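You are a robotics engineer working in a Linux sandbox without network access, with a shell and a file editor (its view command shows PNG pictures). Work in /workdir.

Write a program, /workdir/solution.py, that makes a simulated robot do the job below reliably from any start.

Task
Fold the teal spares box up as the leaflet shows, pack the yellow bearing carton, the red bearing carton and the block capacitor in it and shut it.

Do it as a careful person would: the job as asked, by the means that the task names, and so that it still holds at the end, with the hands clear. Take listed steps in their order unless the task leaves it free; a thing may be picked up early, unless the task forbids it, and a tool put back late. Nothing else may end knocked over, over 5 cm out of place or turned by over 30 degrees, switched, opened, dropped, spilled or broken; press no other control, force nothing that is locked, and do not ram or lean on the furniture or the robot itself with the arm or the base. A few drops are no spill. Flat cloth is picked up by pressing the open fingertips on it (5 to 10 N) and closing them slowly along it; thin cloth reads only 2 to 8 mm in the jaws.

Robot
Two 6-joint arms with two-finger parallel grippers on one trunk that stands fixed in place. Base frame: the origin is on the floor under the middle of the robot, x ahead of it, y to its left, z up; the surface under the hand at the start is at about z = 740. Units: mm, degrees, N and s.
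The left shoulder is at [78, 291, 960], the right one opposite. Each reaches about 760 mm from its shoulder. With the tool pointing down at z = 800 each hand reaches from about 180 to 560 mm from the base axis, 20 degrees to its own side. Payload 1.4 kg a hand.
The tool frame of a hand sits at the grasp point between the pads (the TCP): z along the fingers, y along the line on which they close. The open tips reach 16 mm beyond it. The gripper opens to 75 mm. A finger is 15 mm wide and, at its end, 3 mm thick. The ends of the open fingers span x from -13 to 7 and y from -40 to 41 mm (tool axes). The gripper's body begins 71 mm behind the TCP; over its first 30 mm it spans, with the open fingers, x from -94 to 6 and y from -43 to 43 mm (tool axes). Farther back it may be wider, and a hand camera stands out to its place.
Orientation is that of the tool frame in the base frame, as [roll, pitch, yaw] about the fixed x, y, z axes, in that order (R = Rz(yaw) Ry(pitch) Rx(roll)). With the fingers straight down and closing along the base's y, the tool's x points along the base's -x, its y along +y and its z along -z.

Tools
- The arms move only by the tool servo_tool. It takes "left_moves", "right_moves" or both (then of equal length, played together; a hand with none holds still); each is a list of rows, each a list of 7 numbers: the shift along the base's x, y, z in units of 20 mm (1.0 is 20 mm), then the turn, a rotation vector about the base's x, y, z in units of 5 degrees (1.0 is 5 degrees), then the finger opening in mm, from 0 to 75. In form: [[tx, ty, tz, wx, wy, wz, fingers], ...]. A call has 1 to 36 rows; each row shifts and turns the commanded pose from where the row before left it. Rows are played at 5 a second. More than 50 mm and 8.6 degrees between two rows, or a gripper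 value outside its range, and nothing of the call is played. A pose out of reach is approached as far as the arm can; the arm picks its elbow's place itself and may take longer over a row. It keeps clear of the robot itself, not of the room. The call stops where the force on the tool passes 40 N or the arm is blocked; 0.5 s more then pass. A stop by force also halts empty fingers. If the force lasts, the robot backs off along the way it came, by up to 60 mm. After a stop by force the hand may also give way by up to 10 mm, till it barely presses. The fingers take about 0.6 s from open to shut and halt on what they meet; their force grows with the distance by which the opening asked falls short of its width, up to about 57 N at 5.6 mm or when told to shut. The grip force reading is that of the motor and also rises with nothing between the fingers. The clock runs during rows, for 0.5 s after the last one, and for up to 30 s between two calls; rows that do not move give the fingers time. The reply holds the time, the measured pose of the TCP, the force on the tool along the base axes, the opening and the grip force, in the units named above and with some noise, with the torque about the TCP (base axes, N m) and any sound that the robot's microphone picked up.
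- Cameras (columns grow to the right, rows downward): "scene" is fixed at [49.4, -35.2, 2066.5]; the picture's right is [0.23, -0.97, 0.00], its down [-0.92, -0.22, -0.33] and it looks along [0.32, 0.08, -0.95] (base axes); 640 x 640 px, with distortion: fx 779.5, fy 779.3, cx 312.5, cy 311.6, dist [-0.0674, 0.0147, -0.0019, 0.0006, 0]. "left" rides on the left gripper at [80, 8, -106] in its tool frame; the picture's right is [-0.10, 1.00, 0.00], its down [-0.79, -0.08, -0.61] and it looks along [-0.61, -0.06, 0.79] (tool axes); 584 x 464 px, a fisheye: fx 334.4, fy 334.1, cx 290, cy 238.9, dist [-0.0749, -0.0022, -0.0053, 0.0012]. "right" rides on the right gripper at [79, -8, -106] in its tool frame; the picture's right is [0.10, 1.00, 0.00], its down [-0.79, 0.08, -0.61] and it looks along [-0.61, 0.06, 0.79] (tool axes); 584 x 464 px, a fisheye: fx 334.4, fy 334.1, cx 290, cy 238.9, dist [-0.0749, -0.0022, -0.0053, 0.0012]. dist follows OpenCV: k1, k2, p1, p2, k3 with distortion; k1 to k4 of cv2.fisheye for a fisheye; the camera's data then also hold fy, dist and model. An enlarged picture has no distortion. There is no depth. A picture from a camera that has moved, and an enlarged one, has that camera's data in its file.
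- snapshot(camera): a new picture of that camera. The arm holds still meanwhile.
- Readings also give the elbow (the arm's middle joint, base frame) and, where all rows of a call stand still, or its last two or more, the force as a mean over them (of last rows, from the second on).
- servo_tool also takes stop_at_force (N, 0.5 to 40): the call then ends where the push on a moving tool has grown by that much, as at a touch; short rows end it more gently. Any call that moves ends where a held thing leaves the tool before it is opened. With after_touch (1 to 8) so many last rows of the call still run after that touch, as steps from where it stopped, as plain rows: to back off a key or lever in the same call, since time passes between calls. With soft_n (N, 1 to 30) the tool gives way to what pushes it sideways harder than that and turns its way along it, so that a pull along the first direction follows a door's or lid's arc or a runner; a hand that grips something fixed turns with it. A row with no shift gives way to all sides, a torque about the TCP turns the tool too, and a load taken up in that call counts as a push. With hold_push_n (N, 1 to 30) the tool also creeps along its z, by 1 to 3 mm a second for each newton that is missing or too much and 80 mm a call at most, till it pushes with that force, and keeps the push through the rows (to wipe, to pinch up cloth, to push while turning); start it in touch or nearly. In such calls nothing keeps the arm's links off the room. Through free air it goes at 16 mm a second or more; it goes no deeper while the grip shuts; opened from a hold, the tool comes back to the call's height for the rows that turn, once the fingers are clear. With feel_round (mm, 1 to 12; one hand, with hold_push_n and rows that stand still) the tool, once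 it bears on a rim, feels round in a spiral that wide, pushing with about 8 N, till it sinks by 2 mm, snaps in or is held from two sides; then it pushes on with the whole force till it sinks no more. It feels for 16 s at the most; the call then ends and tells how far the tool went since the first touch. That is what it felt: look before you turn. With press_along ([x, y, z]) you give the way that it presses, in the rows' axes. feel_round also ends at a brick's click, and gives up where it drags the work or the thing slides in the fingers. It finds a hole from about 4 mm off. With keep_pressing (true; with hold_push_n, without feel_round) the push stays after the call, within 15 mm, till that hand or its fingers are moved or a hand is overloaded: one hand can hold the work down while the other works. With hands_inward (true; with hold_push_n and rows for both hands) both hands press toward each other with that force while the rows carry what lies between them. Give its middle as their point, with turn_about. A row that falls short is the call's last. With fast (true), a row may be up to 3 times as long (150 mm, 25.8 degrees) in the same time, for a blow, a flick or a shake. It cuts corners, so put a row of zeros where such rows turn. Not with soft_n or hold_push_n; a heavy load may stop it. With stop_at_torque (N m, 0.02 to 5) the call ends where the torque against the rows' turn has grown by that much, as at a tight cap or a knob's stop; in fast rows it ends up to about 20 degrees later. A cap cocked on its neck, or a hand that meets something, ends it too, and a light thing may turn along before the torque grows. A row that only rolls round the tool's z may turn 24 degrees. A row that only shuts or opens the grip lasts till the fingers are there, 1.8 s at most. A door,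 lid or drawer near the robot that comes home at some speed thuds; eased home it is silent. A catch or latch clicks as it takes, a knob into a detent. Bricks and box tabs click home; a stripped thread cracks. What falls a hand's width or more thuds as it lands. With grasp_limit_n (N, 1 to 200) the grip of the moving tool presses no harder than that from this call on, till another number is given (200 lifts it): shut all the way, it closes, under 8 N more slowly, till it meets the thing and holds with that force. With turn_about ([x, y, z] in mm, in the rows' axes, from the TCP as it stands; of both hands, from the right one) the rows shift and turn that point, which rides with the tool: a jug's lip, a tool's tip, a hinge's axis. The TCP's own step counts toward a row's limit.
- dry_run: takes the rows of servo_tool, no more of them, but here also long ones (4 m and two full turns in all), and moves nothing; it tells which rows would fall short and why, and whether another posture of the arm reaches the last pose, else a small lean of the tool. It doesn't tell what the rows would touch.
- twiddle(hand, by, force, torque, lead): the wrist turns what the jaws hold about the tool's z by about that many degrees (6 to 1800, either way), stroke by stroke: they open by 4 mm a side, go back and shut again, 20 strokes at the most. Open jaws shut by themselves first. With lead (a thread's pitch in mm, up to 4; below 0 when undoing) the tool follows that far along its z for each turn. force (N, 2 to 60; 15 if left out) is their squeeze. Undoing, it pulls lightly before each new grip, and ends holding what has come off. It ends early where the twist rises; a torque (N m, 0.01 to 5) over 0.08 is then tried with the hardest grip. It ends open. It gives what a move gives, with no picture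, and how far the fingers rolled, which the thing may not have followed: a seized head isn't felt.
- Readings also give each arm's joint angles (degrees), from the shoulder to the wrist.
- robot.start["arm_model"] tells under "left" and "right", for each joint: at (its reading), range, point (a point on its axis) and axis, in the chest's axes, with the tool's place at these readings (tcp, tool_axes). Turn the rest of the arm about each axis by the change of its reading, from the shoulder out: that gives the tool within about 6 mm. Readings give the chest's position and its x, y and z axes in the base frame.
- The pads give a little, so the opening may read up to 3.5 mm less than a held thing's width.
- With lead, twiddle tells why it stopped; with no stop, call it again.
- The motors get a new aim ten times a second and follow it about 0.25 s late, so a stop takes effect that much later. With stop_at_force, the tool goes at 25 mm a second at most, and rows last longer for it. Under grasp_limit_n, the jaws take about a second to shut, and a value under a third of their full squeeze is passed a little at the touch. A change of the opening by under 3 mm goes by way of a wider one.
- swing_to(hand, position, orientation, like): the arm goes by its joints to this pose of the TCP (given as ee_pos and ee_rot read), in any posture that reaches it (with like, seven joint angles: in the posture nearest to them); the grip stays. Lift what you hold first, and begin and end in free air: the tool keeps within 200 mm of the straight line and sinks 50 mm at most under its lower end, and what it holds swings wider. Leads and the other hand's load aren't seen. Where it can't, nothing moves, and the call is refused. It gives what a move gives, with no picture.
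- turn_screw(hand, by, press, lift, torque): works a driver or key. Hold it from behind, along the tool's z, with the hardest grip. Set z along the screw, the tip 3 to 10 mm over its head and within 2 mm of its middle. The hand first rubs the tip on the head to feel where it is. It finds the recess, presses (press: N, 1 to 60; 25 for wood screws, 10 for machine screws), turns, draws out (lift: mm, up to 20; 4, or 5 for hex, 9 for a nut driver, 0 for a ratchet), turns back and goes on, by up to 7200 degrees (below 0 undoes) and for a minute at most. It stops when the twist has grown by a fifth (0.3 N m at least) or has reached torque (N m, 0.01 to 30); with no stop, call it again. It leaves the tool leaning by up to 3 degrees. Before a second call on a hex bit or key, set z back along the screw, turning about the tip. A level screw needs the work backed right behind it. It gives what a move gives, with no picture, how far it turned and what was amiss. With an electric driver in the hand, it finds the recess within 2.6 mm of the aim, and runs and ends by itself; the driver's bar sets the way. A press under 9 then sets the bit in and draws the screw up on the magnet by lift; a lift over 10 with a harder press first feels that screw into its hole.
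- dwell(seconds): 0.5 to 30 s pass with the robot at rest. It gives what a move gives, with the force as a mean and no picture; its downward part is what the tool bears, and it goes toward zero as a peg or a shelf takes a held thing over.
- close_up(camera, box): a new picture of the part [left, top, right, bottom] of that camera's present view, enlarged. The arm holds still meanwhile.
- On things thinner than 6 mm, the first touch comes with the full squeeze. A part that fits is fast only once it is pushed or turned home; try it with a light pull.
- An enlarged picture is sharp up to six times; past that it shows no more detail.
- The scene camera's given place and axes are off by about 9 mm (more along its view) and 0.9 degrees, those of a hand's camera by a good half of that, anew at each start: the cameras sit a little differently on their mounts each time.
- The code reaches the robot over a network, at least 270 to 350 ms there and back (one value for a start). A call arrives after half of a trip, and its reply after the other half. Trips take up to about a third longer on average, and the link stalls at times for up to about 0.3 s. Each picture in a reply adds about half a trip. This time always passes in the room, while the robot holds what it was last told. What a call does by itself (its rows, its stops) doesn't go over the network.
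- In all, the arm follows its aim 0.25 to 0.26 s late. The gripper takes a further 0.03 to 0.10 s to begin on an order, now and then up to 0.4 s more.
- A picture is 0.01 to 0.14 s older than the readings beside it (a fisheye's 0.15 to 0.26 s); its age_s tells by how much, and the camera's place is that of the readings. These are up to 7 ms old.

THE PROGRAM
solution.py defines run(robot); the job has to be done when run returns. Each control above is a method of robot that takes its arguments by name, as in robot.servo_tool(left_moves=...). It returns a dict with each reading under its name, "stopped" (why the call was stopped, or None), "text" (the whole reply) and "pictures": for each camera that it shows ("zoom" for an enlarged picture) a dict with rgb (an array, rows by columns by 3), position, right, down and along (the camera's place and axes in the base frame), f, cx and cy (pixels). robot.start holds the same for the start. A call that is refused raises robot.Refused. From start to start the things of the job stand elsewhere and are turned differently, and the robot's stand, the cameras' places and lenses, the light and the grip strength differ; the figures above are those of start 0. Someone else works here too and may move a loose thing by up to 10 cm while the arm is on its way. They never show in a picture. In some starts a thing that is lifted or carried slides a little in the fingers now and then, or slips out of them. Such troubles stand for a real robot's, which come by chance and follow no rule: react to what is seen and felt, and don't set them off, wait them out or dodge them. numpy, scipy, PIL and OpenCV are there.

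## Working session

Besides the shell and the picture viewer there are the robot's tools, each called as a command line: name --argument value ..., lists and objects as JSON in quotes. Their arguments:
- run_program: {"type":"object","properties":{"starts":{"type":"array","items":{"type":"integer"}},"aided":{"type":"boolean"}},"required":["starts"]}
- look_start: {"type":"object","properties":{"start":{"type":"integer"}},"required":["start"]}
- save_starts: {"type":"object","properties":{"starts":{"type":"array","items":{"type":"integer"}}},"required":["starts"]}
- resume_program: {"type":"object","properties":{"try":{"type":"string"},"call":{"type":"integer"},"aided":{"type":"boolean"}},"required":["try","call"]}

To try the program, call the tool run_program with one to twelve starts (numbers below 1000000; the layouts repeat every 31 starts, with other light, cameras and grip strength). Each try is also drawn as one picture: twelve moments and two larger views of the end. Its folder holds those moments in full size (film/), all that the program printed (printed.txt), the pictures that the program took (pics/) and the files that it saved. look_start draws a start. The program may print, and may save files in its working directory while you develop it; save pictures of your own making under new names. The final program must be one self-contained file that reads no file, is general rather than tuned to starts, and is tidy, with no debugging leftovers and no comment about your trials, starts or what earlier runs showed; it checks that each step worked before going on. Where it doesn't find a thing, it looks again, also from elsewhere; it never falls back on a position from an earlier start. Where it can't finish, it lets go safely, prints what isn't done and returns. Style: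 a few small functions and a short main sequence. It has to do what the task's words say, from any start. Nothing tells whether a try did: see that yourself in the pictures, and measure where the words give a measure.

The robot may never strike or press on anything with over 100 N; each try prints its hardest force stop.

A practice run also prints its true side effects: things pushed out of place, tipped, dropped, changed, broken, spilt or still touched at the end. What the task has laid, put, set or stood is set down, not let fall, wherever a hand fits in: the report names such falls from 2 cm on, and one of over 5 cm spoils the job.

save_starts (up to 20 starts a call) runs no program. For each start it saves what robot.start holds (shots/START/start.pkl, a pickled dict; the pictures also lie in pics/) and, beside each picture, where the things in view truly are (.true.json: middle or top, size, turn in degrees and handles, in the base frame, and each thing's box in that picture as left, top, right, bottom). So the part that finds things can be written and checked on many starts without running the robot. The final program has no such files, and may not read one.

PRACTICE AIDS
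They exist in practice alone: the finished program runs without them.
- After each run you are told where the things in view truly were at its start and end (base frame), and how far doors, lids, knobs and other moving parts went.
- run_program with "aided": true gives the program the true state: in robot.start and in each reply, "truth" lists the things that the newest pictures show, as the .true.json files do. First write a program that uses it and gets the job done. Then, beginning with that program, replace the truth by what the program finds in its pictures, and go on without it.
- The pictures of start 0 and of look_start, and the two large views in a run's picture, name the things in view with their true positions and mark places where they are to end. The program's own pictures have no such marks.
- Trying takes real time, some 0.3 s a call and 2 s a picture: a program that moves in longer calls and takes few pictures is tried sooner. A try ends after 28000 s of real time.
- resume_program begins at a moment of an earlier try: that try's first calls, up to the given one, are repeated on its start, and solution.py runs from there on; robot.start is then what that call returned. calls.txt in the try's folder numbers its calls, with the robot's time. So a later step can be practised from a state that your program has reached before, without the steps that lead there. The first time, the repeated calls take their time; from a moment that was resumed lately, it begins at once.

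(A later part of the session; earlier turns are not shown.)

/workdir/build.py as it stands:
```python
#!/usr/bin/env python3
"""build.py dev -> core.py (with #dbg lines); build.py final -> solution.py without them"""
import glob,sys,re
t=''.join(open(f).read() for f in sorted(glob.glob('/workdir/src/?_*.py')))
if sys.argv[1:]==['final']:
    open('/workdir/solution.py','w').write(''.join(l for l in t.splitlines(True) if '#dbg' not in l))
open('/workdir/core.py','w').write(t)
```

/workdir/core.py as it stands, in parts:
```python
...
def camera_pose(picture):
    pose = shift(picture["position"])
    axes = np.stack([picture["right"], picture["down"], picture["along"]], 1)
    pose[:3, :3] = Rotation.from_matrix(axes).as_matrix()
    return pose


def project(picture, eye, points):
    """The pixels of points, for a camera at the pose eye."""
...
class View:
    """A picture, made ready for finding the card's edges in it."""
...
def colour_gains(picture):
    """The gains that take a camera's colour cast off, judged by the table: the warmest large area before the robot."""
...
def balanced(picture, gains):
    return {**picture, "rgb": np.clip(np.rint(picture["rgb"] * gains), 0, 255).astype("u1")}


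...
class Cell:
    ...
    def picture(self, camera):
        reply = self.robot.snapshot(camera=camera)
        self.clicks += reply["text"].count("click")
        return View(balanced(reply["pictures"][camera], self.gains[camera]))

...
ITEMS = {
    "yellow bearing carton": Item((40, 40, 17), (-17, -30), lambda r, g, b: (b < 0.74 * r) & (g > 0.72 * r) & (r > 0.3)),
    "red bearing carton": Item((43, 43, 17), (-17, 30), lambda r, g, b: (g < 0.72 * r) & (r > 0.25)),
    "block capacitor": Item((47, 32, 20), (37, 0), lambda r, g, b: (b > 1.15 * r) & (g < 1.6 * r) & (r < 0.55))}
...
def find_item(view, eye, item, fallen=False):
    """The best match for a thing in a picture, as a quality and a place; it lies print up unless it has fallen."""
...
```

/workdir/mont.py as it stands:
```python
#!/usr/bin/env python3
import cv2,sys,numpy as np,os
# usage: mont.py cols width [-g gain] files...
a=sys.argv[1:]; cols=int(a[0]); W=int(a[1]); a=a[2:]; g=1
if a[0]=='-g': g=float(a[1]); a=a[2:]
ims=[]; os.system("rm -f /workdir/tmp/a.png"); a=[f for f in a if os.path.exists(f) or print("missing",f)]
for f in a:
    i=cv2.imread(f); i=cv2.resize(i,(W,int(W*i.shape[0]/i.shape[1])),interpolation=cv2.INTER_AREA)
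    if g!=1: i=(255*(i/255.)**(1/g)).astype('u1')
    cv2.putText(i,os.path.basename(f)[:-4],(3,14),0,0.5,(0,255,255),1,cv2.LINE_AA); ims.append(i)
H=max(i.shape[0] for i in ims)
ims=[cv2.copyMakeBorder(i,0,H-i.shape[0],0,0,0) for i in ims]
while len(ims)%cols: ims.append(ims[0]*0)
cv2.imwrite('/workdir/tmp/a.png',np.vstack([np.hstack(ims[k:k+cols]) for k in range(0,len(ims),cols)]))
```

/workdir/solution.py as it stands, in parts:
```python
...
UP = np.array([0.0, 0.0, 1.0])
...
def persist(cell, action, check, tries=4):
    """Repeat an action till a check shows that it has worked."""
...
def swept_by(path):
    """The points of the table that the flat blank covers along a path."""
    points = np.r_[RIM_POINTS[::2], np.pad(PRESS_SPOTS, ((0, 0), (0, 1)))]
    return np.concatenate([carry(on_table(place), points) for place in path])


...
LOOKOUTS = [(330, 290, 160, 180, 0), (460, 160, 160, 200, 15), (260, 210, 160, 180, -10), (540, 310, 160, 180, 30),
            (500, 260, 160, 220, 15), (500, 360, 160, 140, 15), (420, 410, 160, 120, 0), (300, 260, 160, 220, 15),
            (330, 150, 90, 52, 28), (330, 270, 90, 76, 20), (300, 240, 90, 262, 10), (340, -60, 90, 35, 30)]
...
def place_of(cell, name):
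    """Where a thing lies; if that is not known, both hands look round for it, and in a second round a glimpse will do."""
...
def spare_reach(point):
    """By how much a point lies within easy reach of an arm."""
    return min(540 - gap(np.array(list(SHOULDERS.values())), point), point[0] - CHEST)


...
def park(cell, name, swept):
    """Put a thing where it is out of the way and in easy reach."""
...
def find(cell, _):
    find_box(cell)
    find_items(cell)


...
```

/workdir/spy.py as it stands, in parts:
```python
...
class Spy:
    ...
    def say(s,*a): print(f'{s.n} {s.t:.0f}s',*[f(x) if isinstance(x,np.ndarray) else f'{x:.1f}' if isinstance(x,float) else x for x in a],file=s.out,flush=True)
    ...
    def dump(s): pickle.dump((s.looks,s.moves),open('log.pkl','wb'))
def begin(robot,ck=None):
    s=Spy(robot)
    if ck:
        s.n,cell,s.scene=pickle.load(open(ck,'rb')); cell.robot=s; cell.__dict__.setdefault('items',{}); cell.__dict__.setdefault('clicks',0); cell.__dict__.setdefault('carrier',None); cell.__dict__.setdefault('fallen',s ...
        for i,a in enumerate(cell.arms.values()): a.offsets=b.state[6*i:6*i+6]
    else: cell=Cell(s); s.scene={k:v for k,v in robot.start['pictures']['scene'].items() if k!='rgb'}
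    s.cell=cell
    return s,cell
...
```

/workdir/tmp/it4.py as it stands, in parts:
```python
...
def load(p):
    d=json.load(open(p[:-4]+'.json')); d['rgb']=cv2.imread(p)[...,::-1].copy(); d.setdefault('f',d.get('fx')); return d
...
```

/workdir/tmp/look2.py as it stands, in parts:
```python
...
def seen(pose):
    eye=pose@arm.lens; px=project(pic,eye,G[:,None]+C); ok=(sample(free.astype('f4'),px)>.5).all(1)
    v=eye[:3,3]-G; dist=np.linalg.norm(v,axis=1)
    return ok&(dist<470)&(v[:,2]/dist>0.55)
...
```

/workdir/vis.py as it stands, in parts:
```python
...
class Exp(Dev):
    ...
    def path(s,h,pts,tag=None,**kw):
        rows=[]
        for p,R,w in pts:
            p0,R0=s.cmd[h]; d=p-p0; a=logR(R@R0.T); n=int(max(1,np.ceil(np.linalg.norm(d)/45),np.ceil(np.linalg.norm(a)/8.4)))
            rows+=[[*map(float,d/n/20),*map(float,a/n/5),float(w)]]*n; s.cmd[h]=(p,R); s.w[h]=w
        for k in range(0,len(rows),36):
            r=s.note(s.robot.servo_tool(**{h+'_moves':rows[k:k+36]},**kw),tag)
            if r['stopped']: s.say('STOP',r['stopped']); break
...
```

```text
truly, at the end (base frame, mm): teal spares box middle [355.0, 80.0, 741.0], turned -179.0 degrees; teal spares box inside top [355.0, 78.0, 743.0], turned -179.0 degrees; bearing carton middle [384.0, 95.0, 751.0], turned -90.0 degrees; teal spares box wall top middle [354.0, 149.0, 790.0], turned to 89.1 degrees (shut 90.0, open 0.0); teal spares box front wall middle [354.0, 152.0, 766.0], turned to 89.4 degrees (shut 90.0, open 0.0); teal spares box inner wall middle [354.0, 145.0, 766.0], turned to 90.0 degrees (shut 90.0, open 0.0); teal spares box left front ear middle [401.0, 149.0, 766.0], turned to 89.6 degrees (shut 90.0, open 0.0); teal spares box lid middle [355.0, 73.0, 788.0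], turned to 93.7 degrees (shut 90.0, open 0.0); teal spares box right side middle [278.0, 79.0, 766.0], turned to 89.4 degrees (shut 90.0, open 0.0); teal spares box right lid wing middle [283.0, 75.0, 770.0], turned to 92.3 degrees (shut 90.0, open 0.0); teal spares box left lid wing middle [426.0, 77.0, 770.0], turned to 93.4 degrees (shut 90.0, open 0.0); teal spares box left side middle [431.0, 81.0, 766.0], turned to 89.4 degrees (shut 90.0, open 0.0); teal spares box right back ear middle [306.0, 11.0, 766.0], turned to 89.4 degrees (shut 90.0, open 0.0); teal spares box back wall middle [356.0, 7.0, 766.0], turned to 87.4 degrees (shut 90.0, open 0.0); teal spares box left back ear middle [405.0, 12.0, 766.0], turned to 89.4 degrees (shut 90.0, open 0.0); box leaflet middle [694.0, 341.0, 873.0], turned -91.0 degrees
truly, parts that move: teal spares box right front ear turns from 90 (shut) to 0 (open) degrees: -0 at the start, -19.3 to 155.3 on the way, 89.6 at the end; teal spares box right side turns from 90 (shut) to 0 (open) degrees: -0 at the start, -0.1 to 142.9 on the way, 89.4 at the end; teal spares box front wall turns from 90 (shut) to 0 (open) degrees: -0 at the start, -0.9 to 90.6 on the way, 89.4 at the end; teal spares box wall top turns from 90 (shut) to 0 (open) degrees: -0 at the start, -0.2 to 97.4 on the way, 89.1 at the end; teal spares box inner wall turns from 90 (shut) to 0 (open) degrees: 0 at the start, 0 to 111.3 on the way, 90 at the end; teal spares box right back ear turns from 90 (shut) to 0 (open) degrees: 0 at the start, -16.5 to 155.2 on the way, 89.4 at the end; teal spares box left side turns from 90 (shut) to 0 (open) degrees: -0 at the start, -0.1 to 145.6 on the way, 89.4 at the end; teal spares box left front ear turns from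 90 (shut) to 0 (open) degrees: -0 at the start, -26.4 to 153.1 on the way, 89.6 at the end

start 1017: the program ran to its end; ended at 1079 s after 492 calls; force stops 0; side effects: none; picture: runs/067_start1017/film.png
truly, at the start (base frame, mm): teal spares box middle [415.0, 31.0, 741.0], turned -110.0 degrees; bearing carton middle [606.0, 188.0, 748.0], turned 129.0 degrees; teal spares box inside top [417.0, 30.0, 743.0], turned -110.0 degrees; bearing carton middle [510.0, 224.0, 748.0], turned -103.0 degrees; block capacitor middle [733.0, -196.0, 750.0], turned 12.0 degrees; teal spares box left front ear middle [358.0, 159.0, 741.0], turned to -0.0 degrees (shut 90.0, open 0.0); teal spares box right front ear middle [289.0, -30.0, 741.0], turned to -0.0 degrees (shut 90.0, open 0.0); teal spares box right side middle [381.0, -64.0, 741.0], turned to -0.0 degrees (shut 90.0, open 0.0); teal spares box inner wall middle [274.0, 82.0, 741.0], turned to -0.0 degrees (shut 90.0, open 0.0); teal spares box wall top middle [300.0, 73.0, 741.0], turned to -0.0 degrees (shut 90.0, open 0.0); teal spares box left side middle [450.0, 125.0, 741.0], turned to -0.0 degrees (shut 90.0, open 0.0); teal spares box front wall middle [325.0, 64.0, 741.0], turned to -0.0 degrees (shut 90.0, open 0.0); teal spares box right back ear middle [470.0, -96.0, 741.0], turned to 0.0 degrees (shut 90.0, open 0.0); teal spares box back wall middle [505.0, -2.0, 741.0], turned to -0.0 degrees (shut 90.0, open 0.0); teal spares box left back ear middle [539.0, 92.0, 741.0], turned to 0.0 degrees (shut 90.0, open 0.0); teal spares box right lid wing middle [562.0, -119.0, 741.0], turned to 0.0 degrees (shut 90.0, open 0.0)
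truly, at the end (base frame, mm): teal spares box middle [343.0, 73.0, 741.0], turned -175.0 degrees; bearing carton middle [310.0, 86.0, 751.0], turned -85.0 degrees; teal spares box inside top [343.0, 71.0, 743.0], turned -175.0 degrees; bearing carton middle [370.0, 93.0, 751.0], turned -174.0 degrees; block capacitor middle [733.0, -196.0, 750.0], turned 12.0 degrees; teal spares box wall top middle [336.0, 141.0, 789.0], turned to 91.1 degrees (shut 90.0, open 0.0); teal spares box front wall middle [336.0, 144.0, 766.0], turned to 89.4 degrees (shut 90.0, open 0.0); teal spares box lid flap middle [368.0, -189.0, 758.0], turned to 58.5 degrees (shut 90.0, open 0.0); teal spares box inner wall middle [336.0, 137.0, 766.0], turned to 88.0 degrees (shut 90.0, open 0.0); teal spares box left front ear middle [383.0, 145.0, 766.0], turned to 89.6 degrees (shut 90.0, open 0.0); teal spares box right lid wing middle [290.0, -122.0, 760.0], turned to 94.0 degrees (shut 90.0, open 0.0); teal spares box lid middle [360.0, -113.0, 741.0], turned to -0.0 degrees (shut 90.0, open 0.0); teal spares box left side middle [419.0, 80.0, 766.0], turned to 89.9 degrees (shut 90.0, open 0.0); teal spares box right side middle [266.0, 65.0, 766.0], turned to 89.7 degrees (shut 90.0, open 0.0); teal spares box left lid wing middle [431.0, -109.0, 760.0], turned to 95.2 degrees (shut 90.0, open 0.0); teal spares box left back ear middle [398.0, 9.0, 766.0], turned to 88.1 degrees (shut 90.0, open 0.0)
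truly, parts that move: teal spares box left front ear turns from 90 (shut) to 0 (open) degrees: -0 at the start, -27.9 to 155.4 on the way, 89.6 at the end; teal spares box right front ear turns from 90 (shut) to 0 (open) degrees: -0 at the start, -21 to 155 on the way, 89.6 at the end; teal spares box right side turns from 90 (shut) to 0 (open) degrees: -0 at the start, -0.1 to 143.6 on the way, 89.7 at the end; teal spares box inner wall turns from 90 (shut) to 0 (open) degrees: -0 at the start, -0 to 110.3 on the way, 88 at the end; teal spares box wall top turns from 90 (shut) to 0 (open) degrees: -0 at the start, -0.3 to 98.1 on the way, 91.1 at the end; teal spares box left side turns from 90 (shut) to 0 (open) degrees: -0 at the start, -0 to 146.2 on the way, 89.9 at the end; teal spares box front wall turns from 90 (shut) to 0 (open) degrees: -0 at the start, -1.5 to 90.6 on the way, 89.4 at the end; teal spares box right back ear turns from 90 (shut) to 0 (open) degrees: 0 at the start, -19.7 to 155.4 on the way, 88.2 at the end
Stopped, as the block capacitor was not gripped. Not done: pack the block capacitor, shut the lid

start 1018: the program ran to its end; ended at 1035 s after 477 calls; force stops 1, the hardest at 40 N; side effects: none; picture: runs/067_start1018/film.png
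truly, at the start (base frame, mm): teal spares box middle [324.0, -62.0, 741.0], turned -88.0 degrees; bearing carton middle [445.0, 252.0, 748.0], turned 147.0 degrees; teal spares box inside top [326.0, -62.0, 743.0], turned -88.0 degrees; bearing carton middle [433.0, 146.0, 748.0], turned 50.0 degrees; block capacitor middle [558.0, -224.0, 750.0], turned 92.0 degrees; teal spares box left front ear middle [223.0, 34.0, 741.0], turned to -0.0 degrees (shut 90.0, open 0.0); teal spares box left side middle [320.0, 39.0, 741.0], turned to -0.0 degrees (shut 90.0, open 0.0); teal spares box right side middle [328.0, -163.0, 741.0], turned to -0.0 degrees (shut 90.0, open 0.0); teal spares box right front ear middle [231.0, -166.0, 741.0], turned to -0.0 degrees (shut 90.0, open 0.0); teal spares box front wall middle [229.0, -66.0, 741.0], turned to -0.0 degrees (shut 90.0, open 0.0); teal spares box wall top middle [201.0, -67.0, 741.0], turned to -0.0 degrees (shut 90.0, open 0.0); teal spares box right back ear middle [424.0, -158.0, 741.0], turned to 0.0 degrees (shut 90.0, open 0.0); teal spares box left back ear middle [415.0, 42.0, 741.0], turned to 0.0 degrees (shut 90.0, open 0.0); teal spares box back wall middle [420.0, -58.0, 741.0], turned to -0.0 degrees (shut 90.0, open 0.0); teal spares box inner wall middle [174.0, -68.0, 741.0], turned to 0.0 degrees (shut 90.0, open 0.0); teal spares box right lid wing middle [517.0, -144.0, 741.0], turned to 0.0 degrees (shut 90.0, open 0.0)
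truly, at the end (base frame, mm): teal spares box middle [361.0, 77.0, 741.0], turned -178.0 degrees; bearing carton middle [329.0, 94.0, 751.0], turned 92.0 degrees; teal spares box inside top [361.0, 76.0, 743.0], turned -178.0 degrees; bearing carton middle [387.0, 95.0, 751.0], turned 92.0 degrees; teal spares box wall top middle [359.0, 146.0, 790.0], turned to 87.6 degrees (shut 90.0, open 0.0); teal spares box front wall middle [359.0, 149.0, 766.0], turned to 89.4 degrees (shut 90.0, open 0.0); teal spares box inner wall middle [359.0, 142.0, 766.0], turned to 91.5 degrees (shut 90.0, open 0.0); teal spares box lid flap middle [359.0, 138.0, 770.0], turned to 87.1 degrees (shut 90.0, open 0.0); teal spares box left front ear middle [406.0, 147.0, 766.0], turned to 89.6 degrees (shut 90.0, open 0.0); teal spares box lid middle [361.0, 70.0, 790.0], turned to 92.5 degrees (shut 90.0, open 0.0); teal spares box right lid wing middle [290.0, 71.0, 772.0], turned to 93.2 degrees (shut 90.0, open 0.0); teal spares box right side middle [284.0, 75.0, 766.0], turned to 89.5 degrees (shut 90.0, open 0.0); teal spares box left lid wing middle [432.0, 75.0, 772.0], turned to 93.7 degrees (shut 90.0, open 0.0); teal spares box left side middle [438.0, 80.0, 766.0], turned to 89.5 degrees (shut 90.0, open 0.0); teal spares box right back ear middle [313.0, 7.0, 766.0], turned to 89.4 degrees (shut 90.0, open 0.0); teal spares box back wall middle [363.0, 5.0, 766.0], turned to 87.4 degrees (shut 90.0, open 0.0)
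truly, parts that move: teal spares box left front ear turns from 90 (shut) to 0 (open) degrees: -0 at the start, -23 to 155 on the way, 89.6 at the end; teal spares box left side turns from 90 (shut) to 0 (open) degrees: -0 at the start, -0.1 to 144.4 on the way, 89.5 at the end; teal spares box right side turns from 90 (shut) to 0 (open) degrees: -0 at the start, -0 to 142.7 on the way, 89.5 at the end; teal spares box right front ear turns from 90 (shut) to 0 (open) degrees: -0 at the start, -18.5 to 155.2 on the way, 89.6 at the end; teal spares box front wall turns from 90 (shut) to 0 (open) degrees: -0 at the start, -1.3 to 90.7 on the way, 89.4 at the end; teal spares box wall top turns from 90 (shut) to 0 (open) degrees: -0 at the start, -0.2 to 97.6 on the way, 87.6 at the end; teal spares box right back ear turns from 90 (shut) to 0 (open) degrees: 0 at the start, -18.3 to 155.4 on the way, 89.4 at the end; teal spares box left back ear turns from 90 (shut) to 0 (open) degrees: 0 at the start, -22.9 to 153.7 on the way, 89.4 at the end

start 1019: the program ran to its end; ended at 951 s after 417 calls; force stops 0; side effects: none; picture: runs/067_start1019/film.png
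truly, at the start (base frame, mm): teal spares box middle [382.0, -102.0, 741.0], turned 172.0 degrees; bearing carton middle [483.0, 325.0, 748.0], turned 52.0 degrees; teal spares box inside top [381.0, -104.0, 743.0], turned 172.0 degrees; bearing carton middle [498.0, 165.0, 748.0], turned -72.0 degrees; block capacitor middle [584.0, -357.0, 750.0], turned -26.0 degrees; teal spares box right front ear middle [296.0, 8.0, 741.0], turned to -0.0 degrees (shut 90.0, open 0.0); teal spares box inner wall middle [403.0, 46.0, 741.0], turned to 0.0 degrees (shut 90.0, open 0.0); teal spares box wall top middle [399.0, 20.0, 741.0], turned to -0.0 degrees (shut 90.0, open 0.0); teal spares box front wall middle [395.0, -7.0, 741.0], turned to -0.0 degrees (shut 90.0, open 0.0); teal spares box right back ear middle [269.0, -182.0, 741.0], turned to 0.0 degrees (shut 90.0, open 0.0); teal spares box right side middle [282.0, -88.0, 741.0], turned to -0.0 degrees (shut 90.0, open 0.0); teal spares box back wall middle [368.0, -197.0, 741.0], turned to -0.0 degrees (shut 90.0, open 0.0); teal spares box right lid wing middle [266.0, -277.0, 741.0], turned to 0.0 degrees (shut 90.0, open 0.0); teal spares box lid middle [355.0, -287.0, 741.0], turned to 0.0 degrees (shut 90.0, open 0.0); teal spares box left front ear middle [495.0, -20.0, 741.0], turned to -0.0 degrees (shut 90.0, open 0.0); teal spares box left back ear middle [468.0, -211.0, 741.0], turned to 0.0 degrees (shut 90.0, open 0.0)
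truly, at the end (base frame, mm): teal spares box middle [355.0, 70.0, 741.0], turned -176.0 degrees; bearing carton middle [324.0, 86.0, 751.0], turned -84.0 degrees; teal spares box inside top [356.0, 68.0, 743.0], turned -176.0 degrees; bearing carton middle [384.0, 91.0, 751.0], turned -175.0 degrees; teal spares box wall top middle [350.0, 138.0, 790.0], turned to 88.0 degrees (shut 90.0, open 0.0); teal spares box front wall middle [350.0, 142.0, 766.0], turned to 89.4 degrees (shut 90.0, open 0.0); teal spares box lid flap middle [351.0, 130.0, 772.0], turned to 87.6 degrees (shut 90.0, open 0.0); teal spares box inner wall middle [351.0, 135.0, 766.0], turned to 91.1 degrees (shut 90.0, open 0.0); teal spares box right front ear middle [303.0, 135.0, 766.0], turned to 89.6 degrees (shut 90.0, open 0.0); teal spares box left front ear middle [398.0, 142.0, 766.0], turned to 89.6 degrees (shut 90.0, open 0.0); teal spares box lid middle [356.0, 63.0, 790.0], turned to 91.9 degrees (shut 90.0, open 0.0); teal spares box right lid wing middle [284.0, 61.0, 772.0], turned to 91.3 degrees (shut 90.0, open 0.0); teal spares box right side middle [279.0, 64.0, 766.0], turned to 89.1 degrees (shut 90.0, open 0.0); teal spares box left side middle [432.0, 76.0, 766.0], turned to 89.1 degrees (shut 90.0, open 0.0); teal spares box right back ear middle [311.0, -2.0, 766.0], turned to 89.4 degrees (shut 90.0, open 0.0); teal spares box back wall middle [361.0, -3.0, 766.0], turned to 87.3 degrees (shut 90.0, open 0.0)
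truly, parts that move: teal spares box right front ear turns from 90 (shut) to 0 (open) degrees: -0 at the start, -17.2 to 154.9 on the way, 89.6 at the end; teal spares box inner wall turns from 90 (shut) to 0 (open) degrees: 0 at the start, 0 to 111.3 on the way, 91.1 at the end; teal spares box wall top turns from 90 (shut) to 0 (open) degrees: -0 at the start, -0.2 to 97.9 on the way, 88 at the end; teal spares box front wall turns from 90 (shut) to 0 (open) degrees: -0 at the start, -1.2 to 90.7 on the way, 89.4 at the end; teal spares box right back ear turns from 90 (shut) to 0 (open) degrees: 0 at the start, -14.6 to 155.5 on the way, 89.4 at the end; teal spares box right side turns from 90 (shut) to 0 (open) degrees: -0 at the start, -0 to 142.2 on the way, 89.1 at the end; teal spares box back wall turns from 90 (shut) to 0 (open) degrees: -0 at the start, -1.9 to 90.5 on the way, 87.3 at the end; teal spares box right lid wing turns from 90 (shut) to 0 (open) degrees: 0 at the start, 0 to 168.8 on the way, 91.3 at the end

start 1020: the program ran to its end; ended at 1056 s after 476 calls; force stops 0; side effects: none; picture: runs/067_start1020/film.png
truly, at the start (base frame, mm): teal spares box middle [424.0, -132.0, 741.0], turned -16.0 degrees; bearing carton middle [466.0, 344.0, 748.0], turned 117.0 degrees; teal spares box inside top [425.0, -131.0, 743.0], turned -16.0 degrees; bearing carton middle [370.0, 194.0, 748.0], turned 135.0 degrees; block capacitor middle [573.0, -312.0, 750.0], turned 177.0 degrees; teal spares box left side middle [328.0, -104.0, 741.0], turned to -0.0 degrees (shut 90.0, open 0.0); teal spares box left front ear middle [301.0, -198.0, 741.0], turned to -0.0 degrees (shut 90.0, open 0.0); teal spares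 box front wall middle [398.0, -224.0, 741.0], turned to -0.0 degrees (shut 90.0, open 0.0); teal spares box wall top middle [390.0, -251.0, 741.0], turned to -0.0 degrees (shut 90.0, open 0.0); teal spares box inner wall middle [383.0, -277.0, 741.0], turned to 0.0 degrees (shut 90.0, open 0.0); teal spares box left lid wing middle [390.0, 74.0, 741.0], turned to 0.0 degrees (shut 90.0, open 0.0); teal spares box left back ear middle [354.0, -13.0, 741.0], turned to 0.0 degrees (shut 90.0, open 0.0); teal spares box back wall middle [451.0, -40.0, 741.0], turned to -0.0 degrees (shut 90.0, open 0.0); teal spares box right side middle [521.0, -160.0, 741.0], turned to -0.0 degrees (shut 90.0, open 0.0); teal spares box right front ear middle [494.0, -254.0, 741.0], turned to -0.0 degrees (shut 90.0, open 0.0); teal spares box right back ear middle [547.0, -69.0, 741.0], turned to 0.0 degrees (shut 90.0, open 0.0)
truly, at the end (base frame, mm): teal spares box middle [346.0, 102.0, 741.0], turned -174.0 degrees; teal spares box wall top middle [339.0, 170.0, 790.0], turned to 89.1 degrees (shut 90.0, open 0.0); teal spares box front wall middle [338.0, 173.0, 766.0], turned to 89.4 degrees (shut 90.0, open 0.0); teal spares box inner wall middle [339.0, 166.0, 766.0], turned to 90.0 degrees (shut 90.0, open 0.0); teal spares box lid flap middle [340.0, 162.0, 770.0], turned to 86.8 degrees (shut 90.0, open 0.0); teal spares box right front ear middle [291.0, 165.0, 766.0], turned to 89.6 degrees (shut 90.0, open 0.0); teal spares box lid middle [347.0, 95.0, 789.0], turned to 92.8 degrees (shut 90.0, open 0.0); teal spares box right lid wing middle [276.0, 90.0, 771.0], turned to 93.4 degrees (shut 90.0, open 0.0); teal spares box right side middle [270.0, 93.0, 766.0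], turned to 89.5 degrees (shut 90.0, open 0.0); teal spares box left side middle [422.0, 110.0, 766.0], turned to 89.2 degrees (shut 90.0, open 0.0); teal spares box right back ear middle [304.0, 28.0, 766.0], turned to 89.4 degrees (shut 90.0, open 0.0); teal spares box back wall middle [354.0, 29.0, 766.0], turned to 87.4 degrees (shut 90.0, open 0.0); teal spares box left back ear middle [403.0, 39.0, 766.0], turned to 89.4 degrees (shut 90.0, open 0.0); box leaflet middle [733.0, 287.0, 873.0], turned -73.0 degrees
truly, parts that move: teal spares box left side turns from 90 (shut) to 0 (open) degrees: -0 at the start, -0.1 to 144.1 on the way, 89.2 at the end; teal spares box left front ear turns from 90 (shut) to 0 (open) degrees: -0 at the start, -22.1 to 154.8 on the way, 89.6 at the end; teal spares box front wall turns from 90 (shut) to 0 (open) degrees: -0 at the start, -3.6 to 90.7 on the way, 89.4 at the end; teal spares box wall top turns from 90 (shut) to 0 (open) degrees: -0 at the start, -0.3 to 97.5 on the way, 89.1 at the end; teal spares box inner wall turns from 90 (shut) to 0 (open) degrees: 0 at the start, 0 to 110.6 on the way, 90 at the end; teal spares box left lid wing turns from 90 (shut) to 0 (open) degrees: 0 at the start, 0 to 172 on the way, 92.8 at the end; teal spares box left back ear turns from 90 (shut) to 0 (open) degrees: 0 at the start, -22 to 155.2 on the way, 89.4 at the end; teal spares box back wall turns from 90 (shut) to 0 (open) degrees: -0 at the start, -1.4 to 90.5 on the way, 87.4 at the end

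start 1021: the program ran to its end; ended at 946 s after 422 calls; force stops 0; side effects: none; picture: runs/067_start1021/film.png
truly, at the start (base frame, mm): teal spares box middle [498.0, -47.0, 741.0], turned -142.0 degrees; bearing carton middle [275.0, -6.0, 748.0], turned -45.0 degrees; teal spares box inside top [499.0, -48.0, 743.0], turned -142.0 degrees; bearing carton middle [483.0, 138.0, 748.0], turned 117.0 degrees; block capacitor middle [421.0, -384.0, 750.0], turned -158.0 degrees; teal spares box inner wall middle [405.0, 71.0, 741.0], turned to 0.0 degrees (shut 90.0, open 0.0); teal spares box wall top middle [422.0, 50.0, 741.0], turned to -0.0 degrees (shut 90.0, open 0.0); teal spares box right front ear middle [359.0, -32.0, 741.0], turned to -0.0 degrees (shut 90.0, open 0.0); teal spares box front wall middle [439.0, 29.0, 741.0], turned to -0.0 degrees (shut 90.0, open 0.0); teal spares box right side middle [419.0, -109.0, 741.0], turned to -0.0 degrees (shut 90.0, open 0.0); teal spares box left front ear middle [517.0, 92.0, 741.0], turned to -0.0 degrees (shut 90.0, open 0.0); teal spares box right back ear middle [478.0, -184.0, 741.0], turned to 0.0 degrees (shut 90.0, open 0.0); teal spares box left side middle [577.0, 15.0, 741.0], turned to -0.0 degrees (shut 90.0, open 0.0); teal spares box back wall middle [557.0, -122.0, 741.0], turned to -0.0 degrees (shut 90.0, open 0.0); teal spares box right lid wing middle [544.0, -251.0, 741.0], turned to 0.0 degrees (shut 90.0, open 0.0); teal spares box lid middle [613.0, -193.0, 741.0], turned to 0.0 degrees (shut 90.0, open 0.0)
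truly, at the end (base frame, mm): teal spares box middle [352.0, 92.0, 741.0], turned -174.0 degrees; teal spares box inside top [352.0, 90.0, 743.0], turned -174.0 degrees; bearing carton middle [380.0, 112.0, 751.0], turned 5.0 degrees; teal spares box wall top middle [346.0, 160.0, 790.0], turned to 88.1 degrees (shut 90.0, open 0.0); teal spares box front wall middle [345.0, 164.0, 766.0], turned to 89.4 degrees (shut 90.0, open 0.0); teal spares box inner wall middle [346.0, 156.0, 766.0], turned to 91.1 degrees (shut 90.0, open 0.0); teal spares box left front ear middle [393.0, 165.0, 766.0], turned to 89.6 degrees (shut 90.0, open 0.0); teal spares box lid middle [353.0, 85.0, 789.0], turned to 93.3 degrees (shut 90.0, open 0.0); teal spares box right lid wing middle [282.0, 81.0, 771.0], turned to 94.1 degrees (shut 90.0, open 0.0); teal spares box right side middle [276.0, 85.0, 766.0], turned to 89.4 degrees (shut 90.0, open 0.0); teal spares box left lid wing middle [423.0, 94.0, 771.0], turned to 95.2 degrees (shut 90.0, open 0.0); teal spares box left side middle [429.0, 99.0, 766.0], turned to 89.3 degrees (shut 90.0, open 0.0); teal spares box right back ear middle [309.0, 19.0, 766.0], turned to 89.4 degrees (shut 90.0, open 0.0); teal spares box back wall middle [359.0, 20.0, 766.0], turned to 87.4 degrees (shut 90.0, open 0.0); teal spares box left back ear middle [408.0, 29.0, 766.0], turned to 89.4 degrees (shut 90.0, open 0.0); box leaflet middle [745.0, 250.0, 873.0], turned -90.0 degrees
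truly, parts that move: teal spares box inner wall turns from 90 (shut) to 0 (open) degrees: 0 at the start, 0 to 110.4 on the way, 91.1 at the end; teal spares box wall top turns from 90 (shut) to 0 (open) degrees: -0 at the start, -0.3 to 97.5 on the way, 88.1 at the end; teal spares box right front ear turns from 90 (shut) to 0 (open) degrees: -0 at the start, -19.1 to 155.6 on the way, 89.6 at the end; teal spares box front wall turns from 90 (shut) to 0 (open) degrees: -0 at the start, -0.1 to 90.6 on the way, 89.4 at the end; teal spares box right side turns from 90 (shut) to 0 (open) degrees: -0 at the start, -0.1 to 142.9 on the way, 89.4 at the end; teal spares box left front ear turns from 90 (shut) to 0 (open) degrees: -0 at the start, -26.8 to 154.2 on the way, 89.6 at the end; teal spares box right back ear turns from 90 (shut) to 0 (open) degrees: 0 at the start, -16.9 to 155.3 on the way, 89.4 at the end; teal spares box left side turns from 90 (shut) to 0 (open) degrees: -0 at the start, -0 to 145.7 on the way, 89.3 at the end

start 1022: the program ran to its end; ended at 940 s after 422 calls; force stops 0; side effects: none; picture: runs/067_start1022/film.png
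truly, at the start (base frame, mm): teal spares box middle [319.0, -86.0, 741.0], turned -103.0 degrees; bearing carton middle [411.0, 148.0, 748.0], turned -113.0 degrees; teal spares box inside top [320.0, -86.0, 743.0], turned -103.0 degrees; bearing carton middle [548.0, 320.0, 748.0], turned 16.0 degrees; block capacitor middle [657.0, -267.0, 750.0], turned 81.0 degrees; teal spares box right side middle [296.0, -184.0, 741.0], turned to -0.0 degrees (shut 90.0, open 0.0); teal spares box right front ear middle [201.0, -162.0, 741.0], turned to -0.0 degrees (shut 90.0, open 0.0); teal spares box right back ear middle [389.0, -206.0, 741.0], turned to 0.0 degrees (shut 90.0, open 0.0); teal spares box left side middle [342.0, 12.0, 741.0], turned to -0.0 degrees (shut 90.0, open 0.0); teal spares box front wall middle [225.0, -64.0, 741.0], turned to -0.0 degrees (shut 90.0, open 0.0); teal spares box back wall middle [412.0, -108.0, 741.0], turned to -0.0 degrees (shut 90.0, open 0.0); teal spares box left front ear middle [247.0, 34.0, 741.0], turned to -0.0 degrees (shut 90.0, open 0.0); teal spares box wall top middle [199.0, -58.0, 741.0], turned to -0.0 degrees (shut 90.0, open 0.0); teal spares box left back ear middle [434.0, -10.0, 741.0], turned to 0.0 degrees (shut 90.0, open 0.0); teal spares box inner wall middle [173.0, -52.0, 741.0], turned to -0.0 degrees (shut 90.0, open 0.0); teal spares box right lid wing middle [483.0, -217.0, 741.0], turned to 0.0 degrees (shut 90.0, open 0.0)
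truly, at the end (base frame, mm): teal spares box middle [357.0, 98.0, 741.0], turned -176.0 degrees; teal spares box inside top [358.0, 96.0, 743.0], turned -176.0 degrees; teal spares box wall top middle [353.0, 167.0, 790.0], turned to 87.8 degrees (shut 90.0, open 0.0); teal spares box front wall middle [353.0, 170.0, 766.0], turned to 89.4 degrees (shut 90.0, open 0.0); teal spares box inner wall middle [353.0, 163.0, 766.0], turned to 91.4 degrees (shut 90.0, open 0.0); teal spares box lid flap middle [353.0, 158.0, 768.0], turned to 86.2 degrees (shut 90.0, open 0.0); teal spares box left front ear middle [400.0, 170.0, 766.0], turned to 89.6 degrees (shut 90.0, open 0.0); teal spares box lid middle [358.0, 91.0, 788.0], turned to 93.4 degrees (shut 90.0, open 0.0); teal spares box right lid wing middle [286.0, 89.0, 770.0], turned to 91.3 degrees (shut 90.0, open 0.0); teal spares box right side middle [281.0, 93.0, 766.0], turned to 89.4 degrees (shut 90.0, open 0.0); teal spares box left lid wing middle [428.0, 99.0, 770.0], turned to 94.8 degrees (shut 90.0, open 0.0); teal spares box left side middle [434.0, 103.0, 766.0], turned to 89.4 degrees (shut 90.0, open 0.0); teal spares box right back ear middle [312.0, 26.0, 766.0], turned to 89.5 degrees (shut 90.0, open 0.0); teal spares box back wall middle [362.0, 26.0, 766.0], turned to 87.4 degrees (shut 90.0, open 0.0); teal spares box left back ear middle [412.0, 33.0, 766.0], turned to 89.4 degrees (shut 90.0, open 0.0); box leaflet middle [755.0, 234.0, 873.0], turned -90.0 degrees
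truly, parts that move: teal spares box right side turns from 90 (shut) to 0 (open) degrees: -0 at the start, -0 to 143.6 on the way, 89.4 at the end; teal spares box right front ear turns from 90 (shut) to 0 (open) degrees: -0 at the start, -21 to 155.3 on the way, 89.6 at the end; teal spares box right back ear turns from 90 (shut) to 0 (open) degrees: 0 at the start, -18.2 to 155.5 on the way, 89.5 at the end; teal spares box left side turns from 90 (shut) to 0 (open) degrees: -0 at the start, -0.1 to 145.4 on the way, 89.4 at the end; teal spares box front wall turns from 90 (shut) to 0 (open) degrees: -0 at the start, -1.9 to 90.6 on the way, 89.4 at the end; teal spares box back wall turns from 90 (shut) to 0 (open) degrees: -0 at the start, -2.8 to 90.5 on the way, 87.4 at the end; teal spares box left front ear turns from 90 (shut) to 0 (open) degrees: -0 at the start, -25.9 to 154.8 on the way, 89.6 at the end; teal spares box wall top turns from 90 (shut) to 0 (open) degrees: -0 at the start, -0.3 to 97.4 on the way, 87.8 at the end
```

```bash
cd /workdir; ls runs/067_start1017/pics/*.png | xargs -n1 basename | sed 's/.png//;s/_left/l/;s/_right/r/' | tr '\n' ' '; echo; cat > tmp/it6.py <<'E'
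from it4 import *
run=sys.argv[1]; name=list(ITEMS)[int(sys.argv[2])]
G={c:colour_gains(load(f'/workdir/runs/{run}/pics/000_{c}.png')) for c in ('left','right','scene')}
for fn in sorted(glob.glob(f'/workdir/runs/{run}/pics/*.png')):
    c=fn[:-4].split('_')[-1]
    if c in G:
        p=load(fn); r=find_item(View(balanced(p,G[c])),camera_pose(p),ITEMS[name])
        if r[0]>0: print(os.path.basename(fn)[:5],round(r[0],2),np.round(r[1:4]).astype(int).tolist(),end='; ')
E
cd tmp; python3 it6.py 067_start1017 2; echo; ls -d ../runs/*_start* | awk -F start '$2%31==25' | tr '\n' ' '
```

```text
000l 000r 000_scene 005_zoom 007_zoom 008l 011_zoom 013_zoom 014r 015l 017r 019l 022r 024l 036l 039l 040r 047l 050r 059r 062l 065r 091r 093l 096r 113r 116r 122r 124l 132l 135r 138l 162l 165l 170l 173l 176r 185r 188l 191r 200r 202r 205l 215l 217r 220l 229l 231l 240r 243l 273l 275l 281l 283r 291r 293r 300r 302r 310r 312l 315r 333r 336r 344r 346r 353r 355l 358r 376r 378r 385r 388l 391r 401r 404l 411l 416l 418l 424l 429l 431r 433r 434l 435r 437l 439r 444r 446r 448r 449l 450r 452l 454r 457r 459r 461r 462l 463r 465l 467r 471r 473r 474l 475r 478l 480r 483r 485r 486l 487r 489l 491r 495r 497r 498l 499r 501l 503r 507r 509r 510l 511r 513l 515r 519r 521r 523r 524l 525r 527l 529r 533r 535r 536l 537r 539l 541r 
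000_r 0.74 [210, -425, 84]; 000_s 0.77 [756, -202, 3]; 019_l 0.28 [698, -175, 141]; 022_r 0.75 [223, -513, 105]; 039_l 0.35 [668, -163, 153]; 059_r 0.54 [674, -219, 162]; 116_r 0.52 [669, -216, 162]; 170_l 0.33 [717, -178, 138]; 185_r 0.63 [713, -229, 165]; 188_l 0.31 [685, -165, 141]; 191_r 0.42 [663, -219, 156]; 202_r 0.56 [675, -214, 162]; 215_l 0.36 [691, -175, 147]; 217_r 0.54 [668, -216, 165]; 229_l 0.36 [679, -170, 153]; 231_l 0.33 [684, -165, 144]; 243_l 0.29 [697, -168, 135]; 275_l 0.35 [716, -179, 138]; 281_l 0.33 [715, -174, 126]; 283_r 0.56 [692, -205, 156]; 291_r 0.52 [682, -204, 153]; 293_r 0.55 [691, -207, 156]; 300_r 0.53 [682, -203, 156]; 302_r 0.54 [692, -207, 156]; 310_r 0.52 [683, -204, 153]; 315_r 0.56 [696, -201, 168]; 333_r 0.54 [688, -202, 165]; 411_l 0.32 [692, -162, 138]; 416_l 0.33 [695, -162, 141]; 424_l 0.31 [695, -160, 129]; 429_l 0.31 [698, -159, 132]; 434_l 0.32 [699, -172, 141]; 437_l 0.29 [698, -173, 135]; 439_r 0.54 [670, -236, 6]; 444_r 0.43 [687, -208, 0]; 446_r 0.5 [697, -215, 6]; 448_r 0.54 [691, -209, 0]; 449_l 0.32 [700, -172, 141]; 450_r 0.53 [691, -209, 0]; 452_l 0.3 [698, -173, 129]; 454_r 0.76 [221, -510, 99]; 457_r 0.39 [679, -213, 0]; 459_r 0.62 [708, -208, 0]; 461_r 0.55 [692, -203, 0]; 462_l 0.51 [638, -410, 120]; 463_r 0.56 [692, -203, 0]; 465_l 0.32 [698, -176, 138]; 467_r 0.76 [220, -510, 99]; 473_r 0.55 [696, -204, 0]; 474_l 0.38 [654, -417, 120]; 475_r 0.55 [696, -204, 0]; 478_l 0.3 [699, -174, 138]; 480_r 0.76 [220, -511, 99]; 486_l 0.27 [700, -172, 138]; 489_l 0.28 [700, -173, 141]; 491_r 0.76 [217, -509, 132]; 497_r 0.57 [698, -203, 0]; 498_l 0.3 [698, -174, 141]; 499_r 0.57 [698, -202, 0]; 501_l 0.28 [697, -176, 138]; 503_r 0.78 [216, -509, 132]; 510_l 0.29 [698, -173, 138]; 513_l 0.28 [697, -174, 135]; 515_r 0.54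 [670, -238, 6]; 519_r 0.44 [687, -209, 0]; 521_r 0.51 [700, -215, 6]; 523_r 0.52 [691, -209, 0]; 524_l 0.33 [698, -174, 129]; 525_r 0.52 [691, -209, 0]; 527_l 0.29 [698, -175, 138]; 529_r 0.77 [220, -510, 99]; 536_l 0.31 [700, -174, 141]; 539_l 0.29 [699, -175, 141]; 541_r 0.53 [670, -236, 6]; 
../runs/039_start87 ../runs/051_start149 ../runs/052_start180 ../runs/067_start1017 
```

```bash
cd /workdir; a=runs/067_start1017/pics; ./mont.py 3 480 -g 1.2 $a/022_right.png $a/431_right.png $a/439_right.png $a/444_right.png $a/446_right.png $a/459_right.png
```

```text
(no output)
```

View /workdir/tmp/a.png

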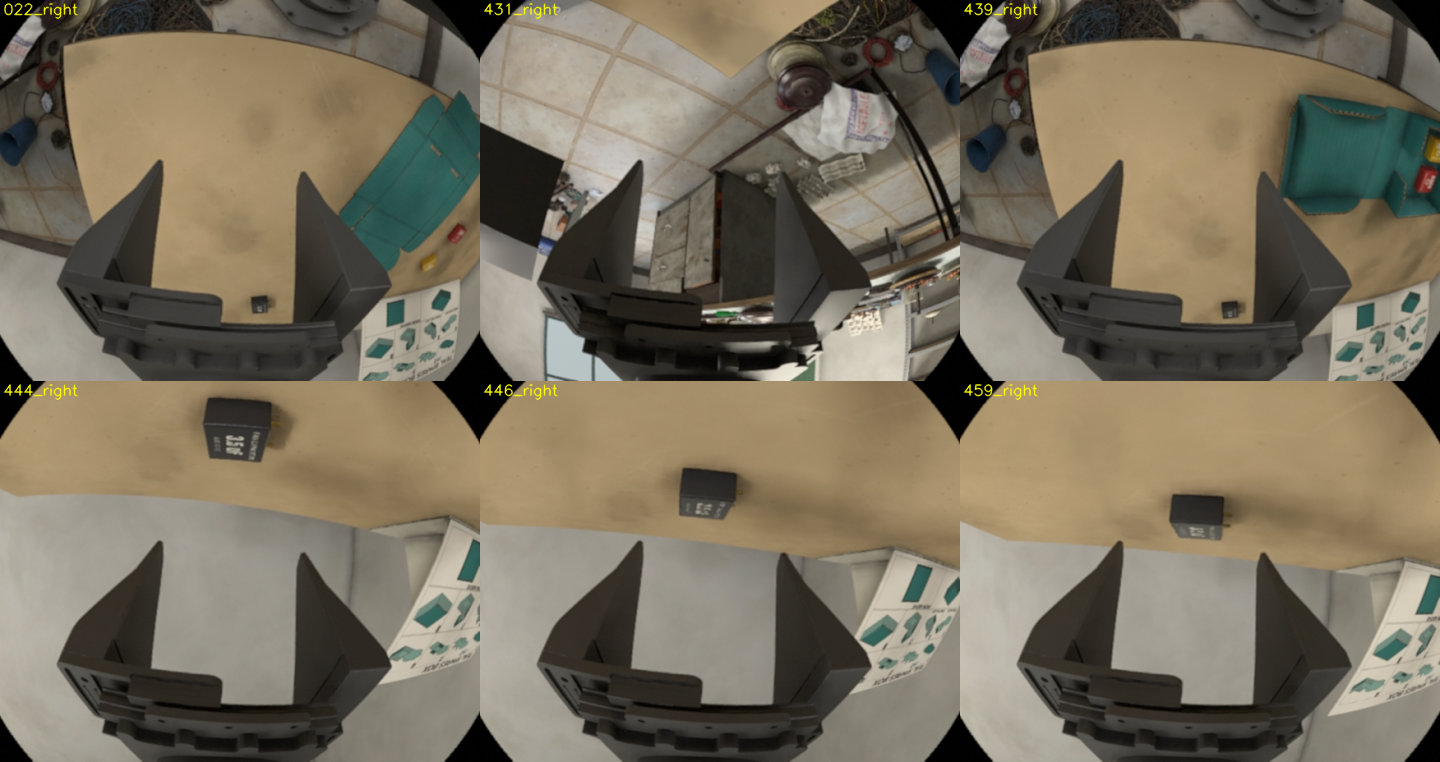

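```bash
cd /workdir/tmp; cat > it7.py <<'E'
from it4 import *
def stats(run,n,boxes):
    c=n.split('_')[1]; p=load(f'/workdir/runs/{run}/pics/{n}.png'); v=View(balanced(p,colour_gains(load(f'/workdir/runs/{run}/pics/000_{c}.png'))))
    s=v.picture['rgb'].astype('f4')/v.table; print(run[-4:],n,'table',v.table,end=' ')
    for k,(x,y,r) in boxes.items():
        q=np.median(s[y-r:y+r+1,x-r:x+r+1],(0,1)); print(f'| {k} r{q[0]:.2f} g/r{q[1]/q[0]:.2f} b/r{q[2]/q[0]:.2f} t{np.median(v.teal[y-r:y+r+1,x-r:x+r+1]):.2f}',end=' ')
    print()
R='067_start1017'
stats(R,'022_right',dict(bucket=(22,165,6),bucket2=(12,182,4),floor=(45,215,6),floor2=(35,135,4),thing=(59,122,3),cap=(315,370,3),fing=(170,270,5)))
stats(R,'444_right',dict(side=(290,36,6),top=(265,75,3),shadow=(340,55,4)))
stats(R,'459_right',dict(side=(288,155,6),top=(268,183,3),shadow=(326,155,2)))
stats('065_start1010','471_right',dict(side=(296,112,3),top=(262,165,3),shadow=(330,95,4)))
stats('065_start1010','447_right',dict(cap=(48,145,3)))
stats('065_start1001','459_right',dict(side=(292,135,3),top=(258,175,3),shadow=(335,140,4)))
p=load(f'/workdir/runs/{R}/pics/022_right.png'); print(project(p,camera_pose(p),np.array([223,-513,750.])))
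E
python3 it7.py
```

```text
1017 022_right table [137. 119.  92.] | bucket r0.11 g/r2.00 b/r3.87 t0.33 | bucket2 r0.09 g/r2.21 b/r4.47 t0.36 | floor r0.53 g/r1.15 b/r1.43 t-0.02 | floor2 r0.41 g/r1.17 b/r1.41 t-0.02 | thing r0.62 g/r1.22 b/r1.79 t0.07 | cap r0.25 g/r1.19 b/r1.58 t0.02 | fing r0.26 g/r1.09 b/r1.32 t-0.04 
1017 444_right table [138. 120.  91.] | side r0.22 g/r1.11 b/r1.47 t-0.02 | top r0.49 g/r1.17 b/r1.54 t0.00 | shadow r0.51 g/r0.95 b/r0.82 t-0.22 
1017 459_right table [148. 130. 100.] | side r0.19 g/r1.14 b/r1.53 t0.00 | top r0.57 g/r1.17 b/r1.53 t0.01 | shadow r0.45 g/r0.97 b/r0.93 t-0.18 
1010 471_right table [149. 131. 104.] | side r0.09 g/r1.05 b/r0.99 t-0.11 | top r0.50 g/r1.14 b/r1.47 t0.01 | shadow r0.54 g/r0.97 b/r0.92 t-0.18 
1010 447_right table [153. 134. 104.] | cap r0.40 g/r1.16 b/r1.50 t0.01 
1001 459_right table [130. 114.  89.] | side r0.22 g/r1.02 b/r1.16 t-0.08 | top r0.13 g/r1.14 b/r1.72 t0.05 | shadow r0.67 g/r0.97 b/r0.96 t-0.17 
[72.90400217 53.69983917]
```

```bash
cd /workdir/tmp; cmp ../solution.py solution_067.py && echo "solution = 067"; cat > it8.py <<'E'
from it4 import *
def show(run,n,x,y,r=55):
    c=n.split('_')[1]; p=load(f'/workdir/runs/{run}/pics/{n}.png'); v=View(balanced(p,colour_gains(load(f'/workdir/runs/{run}/pics/000_{c}.png'))))
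    rgb=cv2.GaussianBlur(v.picture['rgb'].astype('f4'),(0,0),.7); m=ITEMS['block capacitor'].colour(*np.moveaxis(rgb/v.table,-1,0))
    o=v.picture['rgb'].copy(); o[m]=(255,0,255); o[(v.card|(v.teal<-.1))&~m]=(0,120,0)
    cut=lambda i: cv2.resize(cv2.getRectSubPix(i,(2*r,2*r),(x,y)),(240,240))
    return np.vstack([cut((255*(v.picture['rgb']/255.)**.7).astype('u1')),cut(o)])[...,::-1]
R='067_start1017'
cv2.imwrite('a.png',np.hstack([show(R,'022_right',73,54),show(R,'444_right',290,60),show(R,'446_right',277,137),show(R,'459_right',290,165),show('065_start1010','471_right',296,145)]))
E
python3 it8.py
```

```text
solution = 067
```

View /workdir/tmp/a.png

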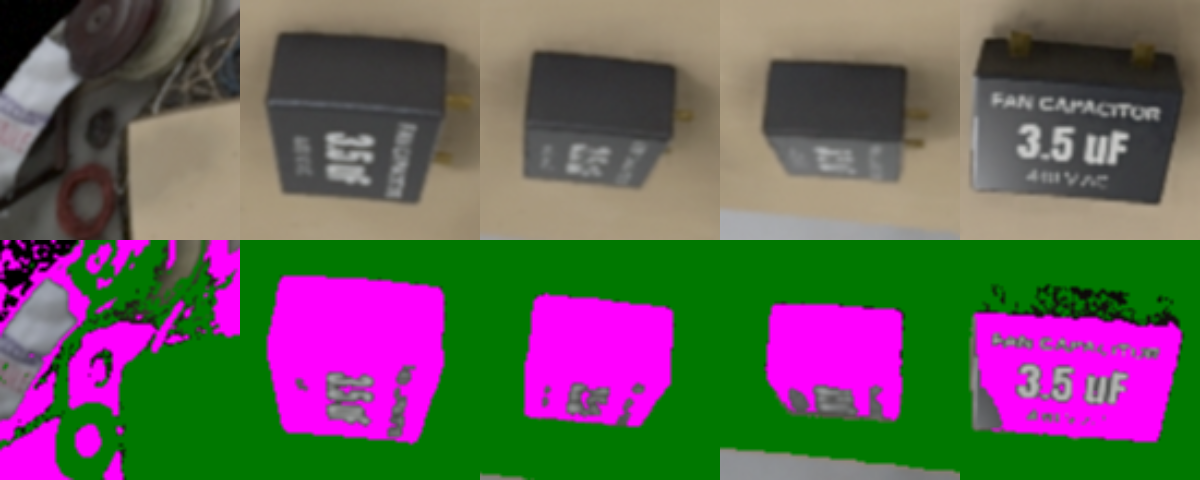

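```bash
cd /workdir; cat > dev_far.py <<'E'
import sys; sys.path.insert(0,'/workdir')
from spy import *
def run(robot):
    s,c=begin(robot); find(c,0); n='block capacitor'; seen=[]; real=core.find_item
    def keep(view,eye,item,fallen=False):
        seen.append((s.n,view.picture,eye)); pickle.dump(seen,open('seen.pkl','wb')); return real(view,eye,item,fallen)
    core.find_item=keep; core.LOOKOUTS=LOOKOUTS[:2]
    if os.path.exists('/workdir/tmp/hint'): c.items[n]=np.array([720.,-205,10,0])
    try: persist(c,lambda:park(c,n,swept_by([c.box.place])),lambda:spare_reach(place_of(c,n))>0,tries=2)
    except Stuck as e: s.say('GAVE UP',e)
E
touch tmp/hint; cp dev_far.py solution.py
```

```text
(no output)
```

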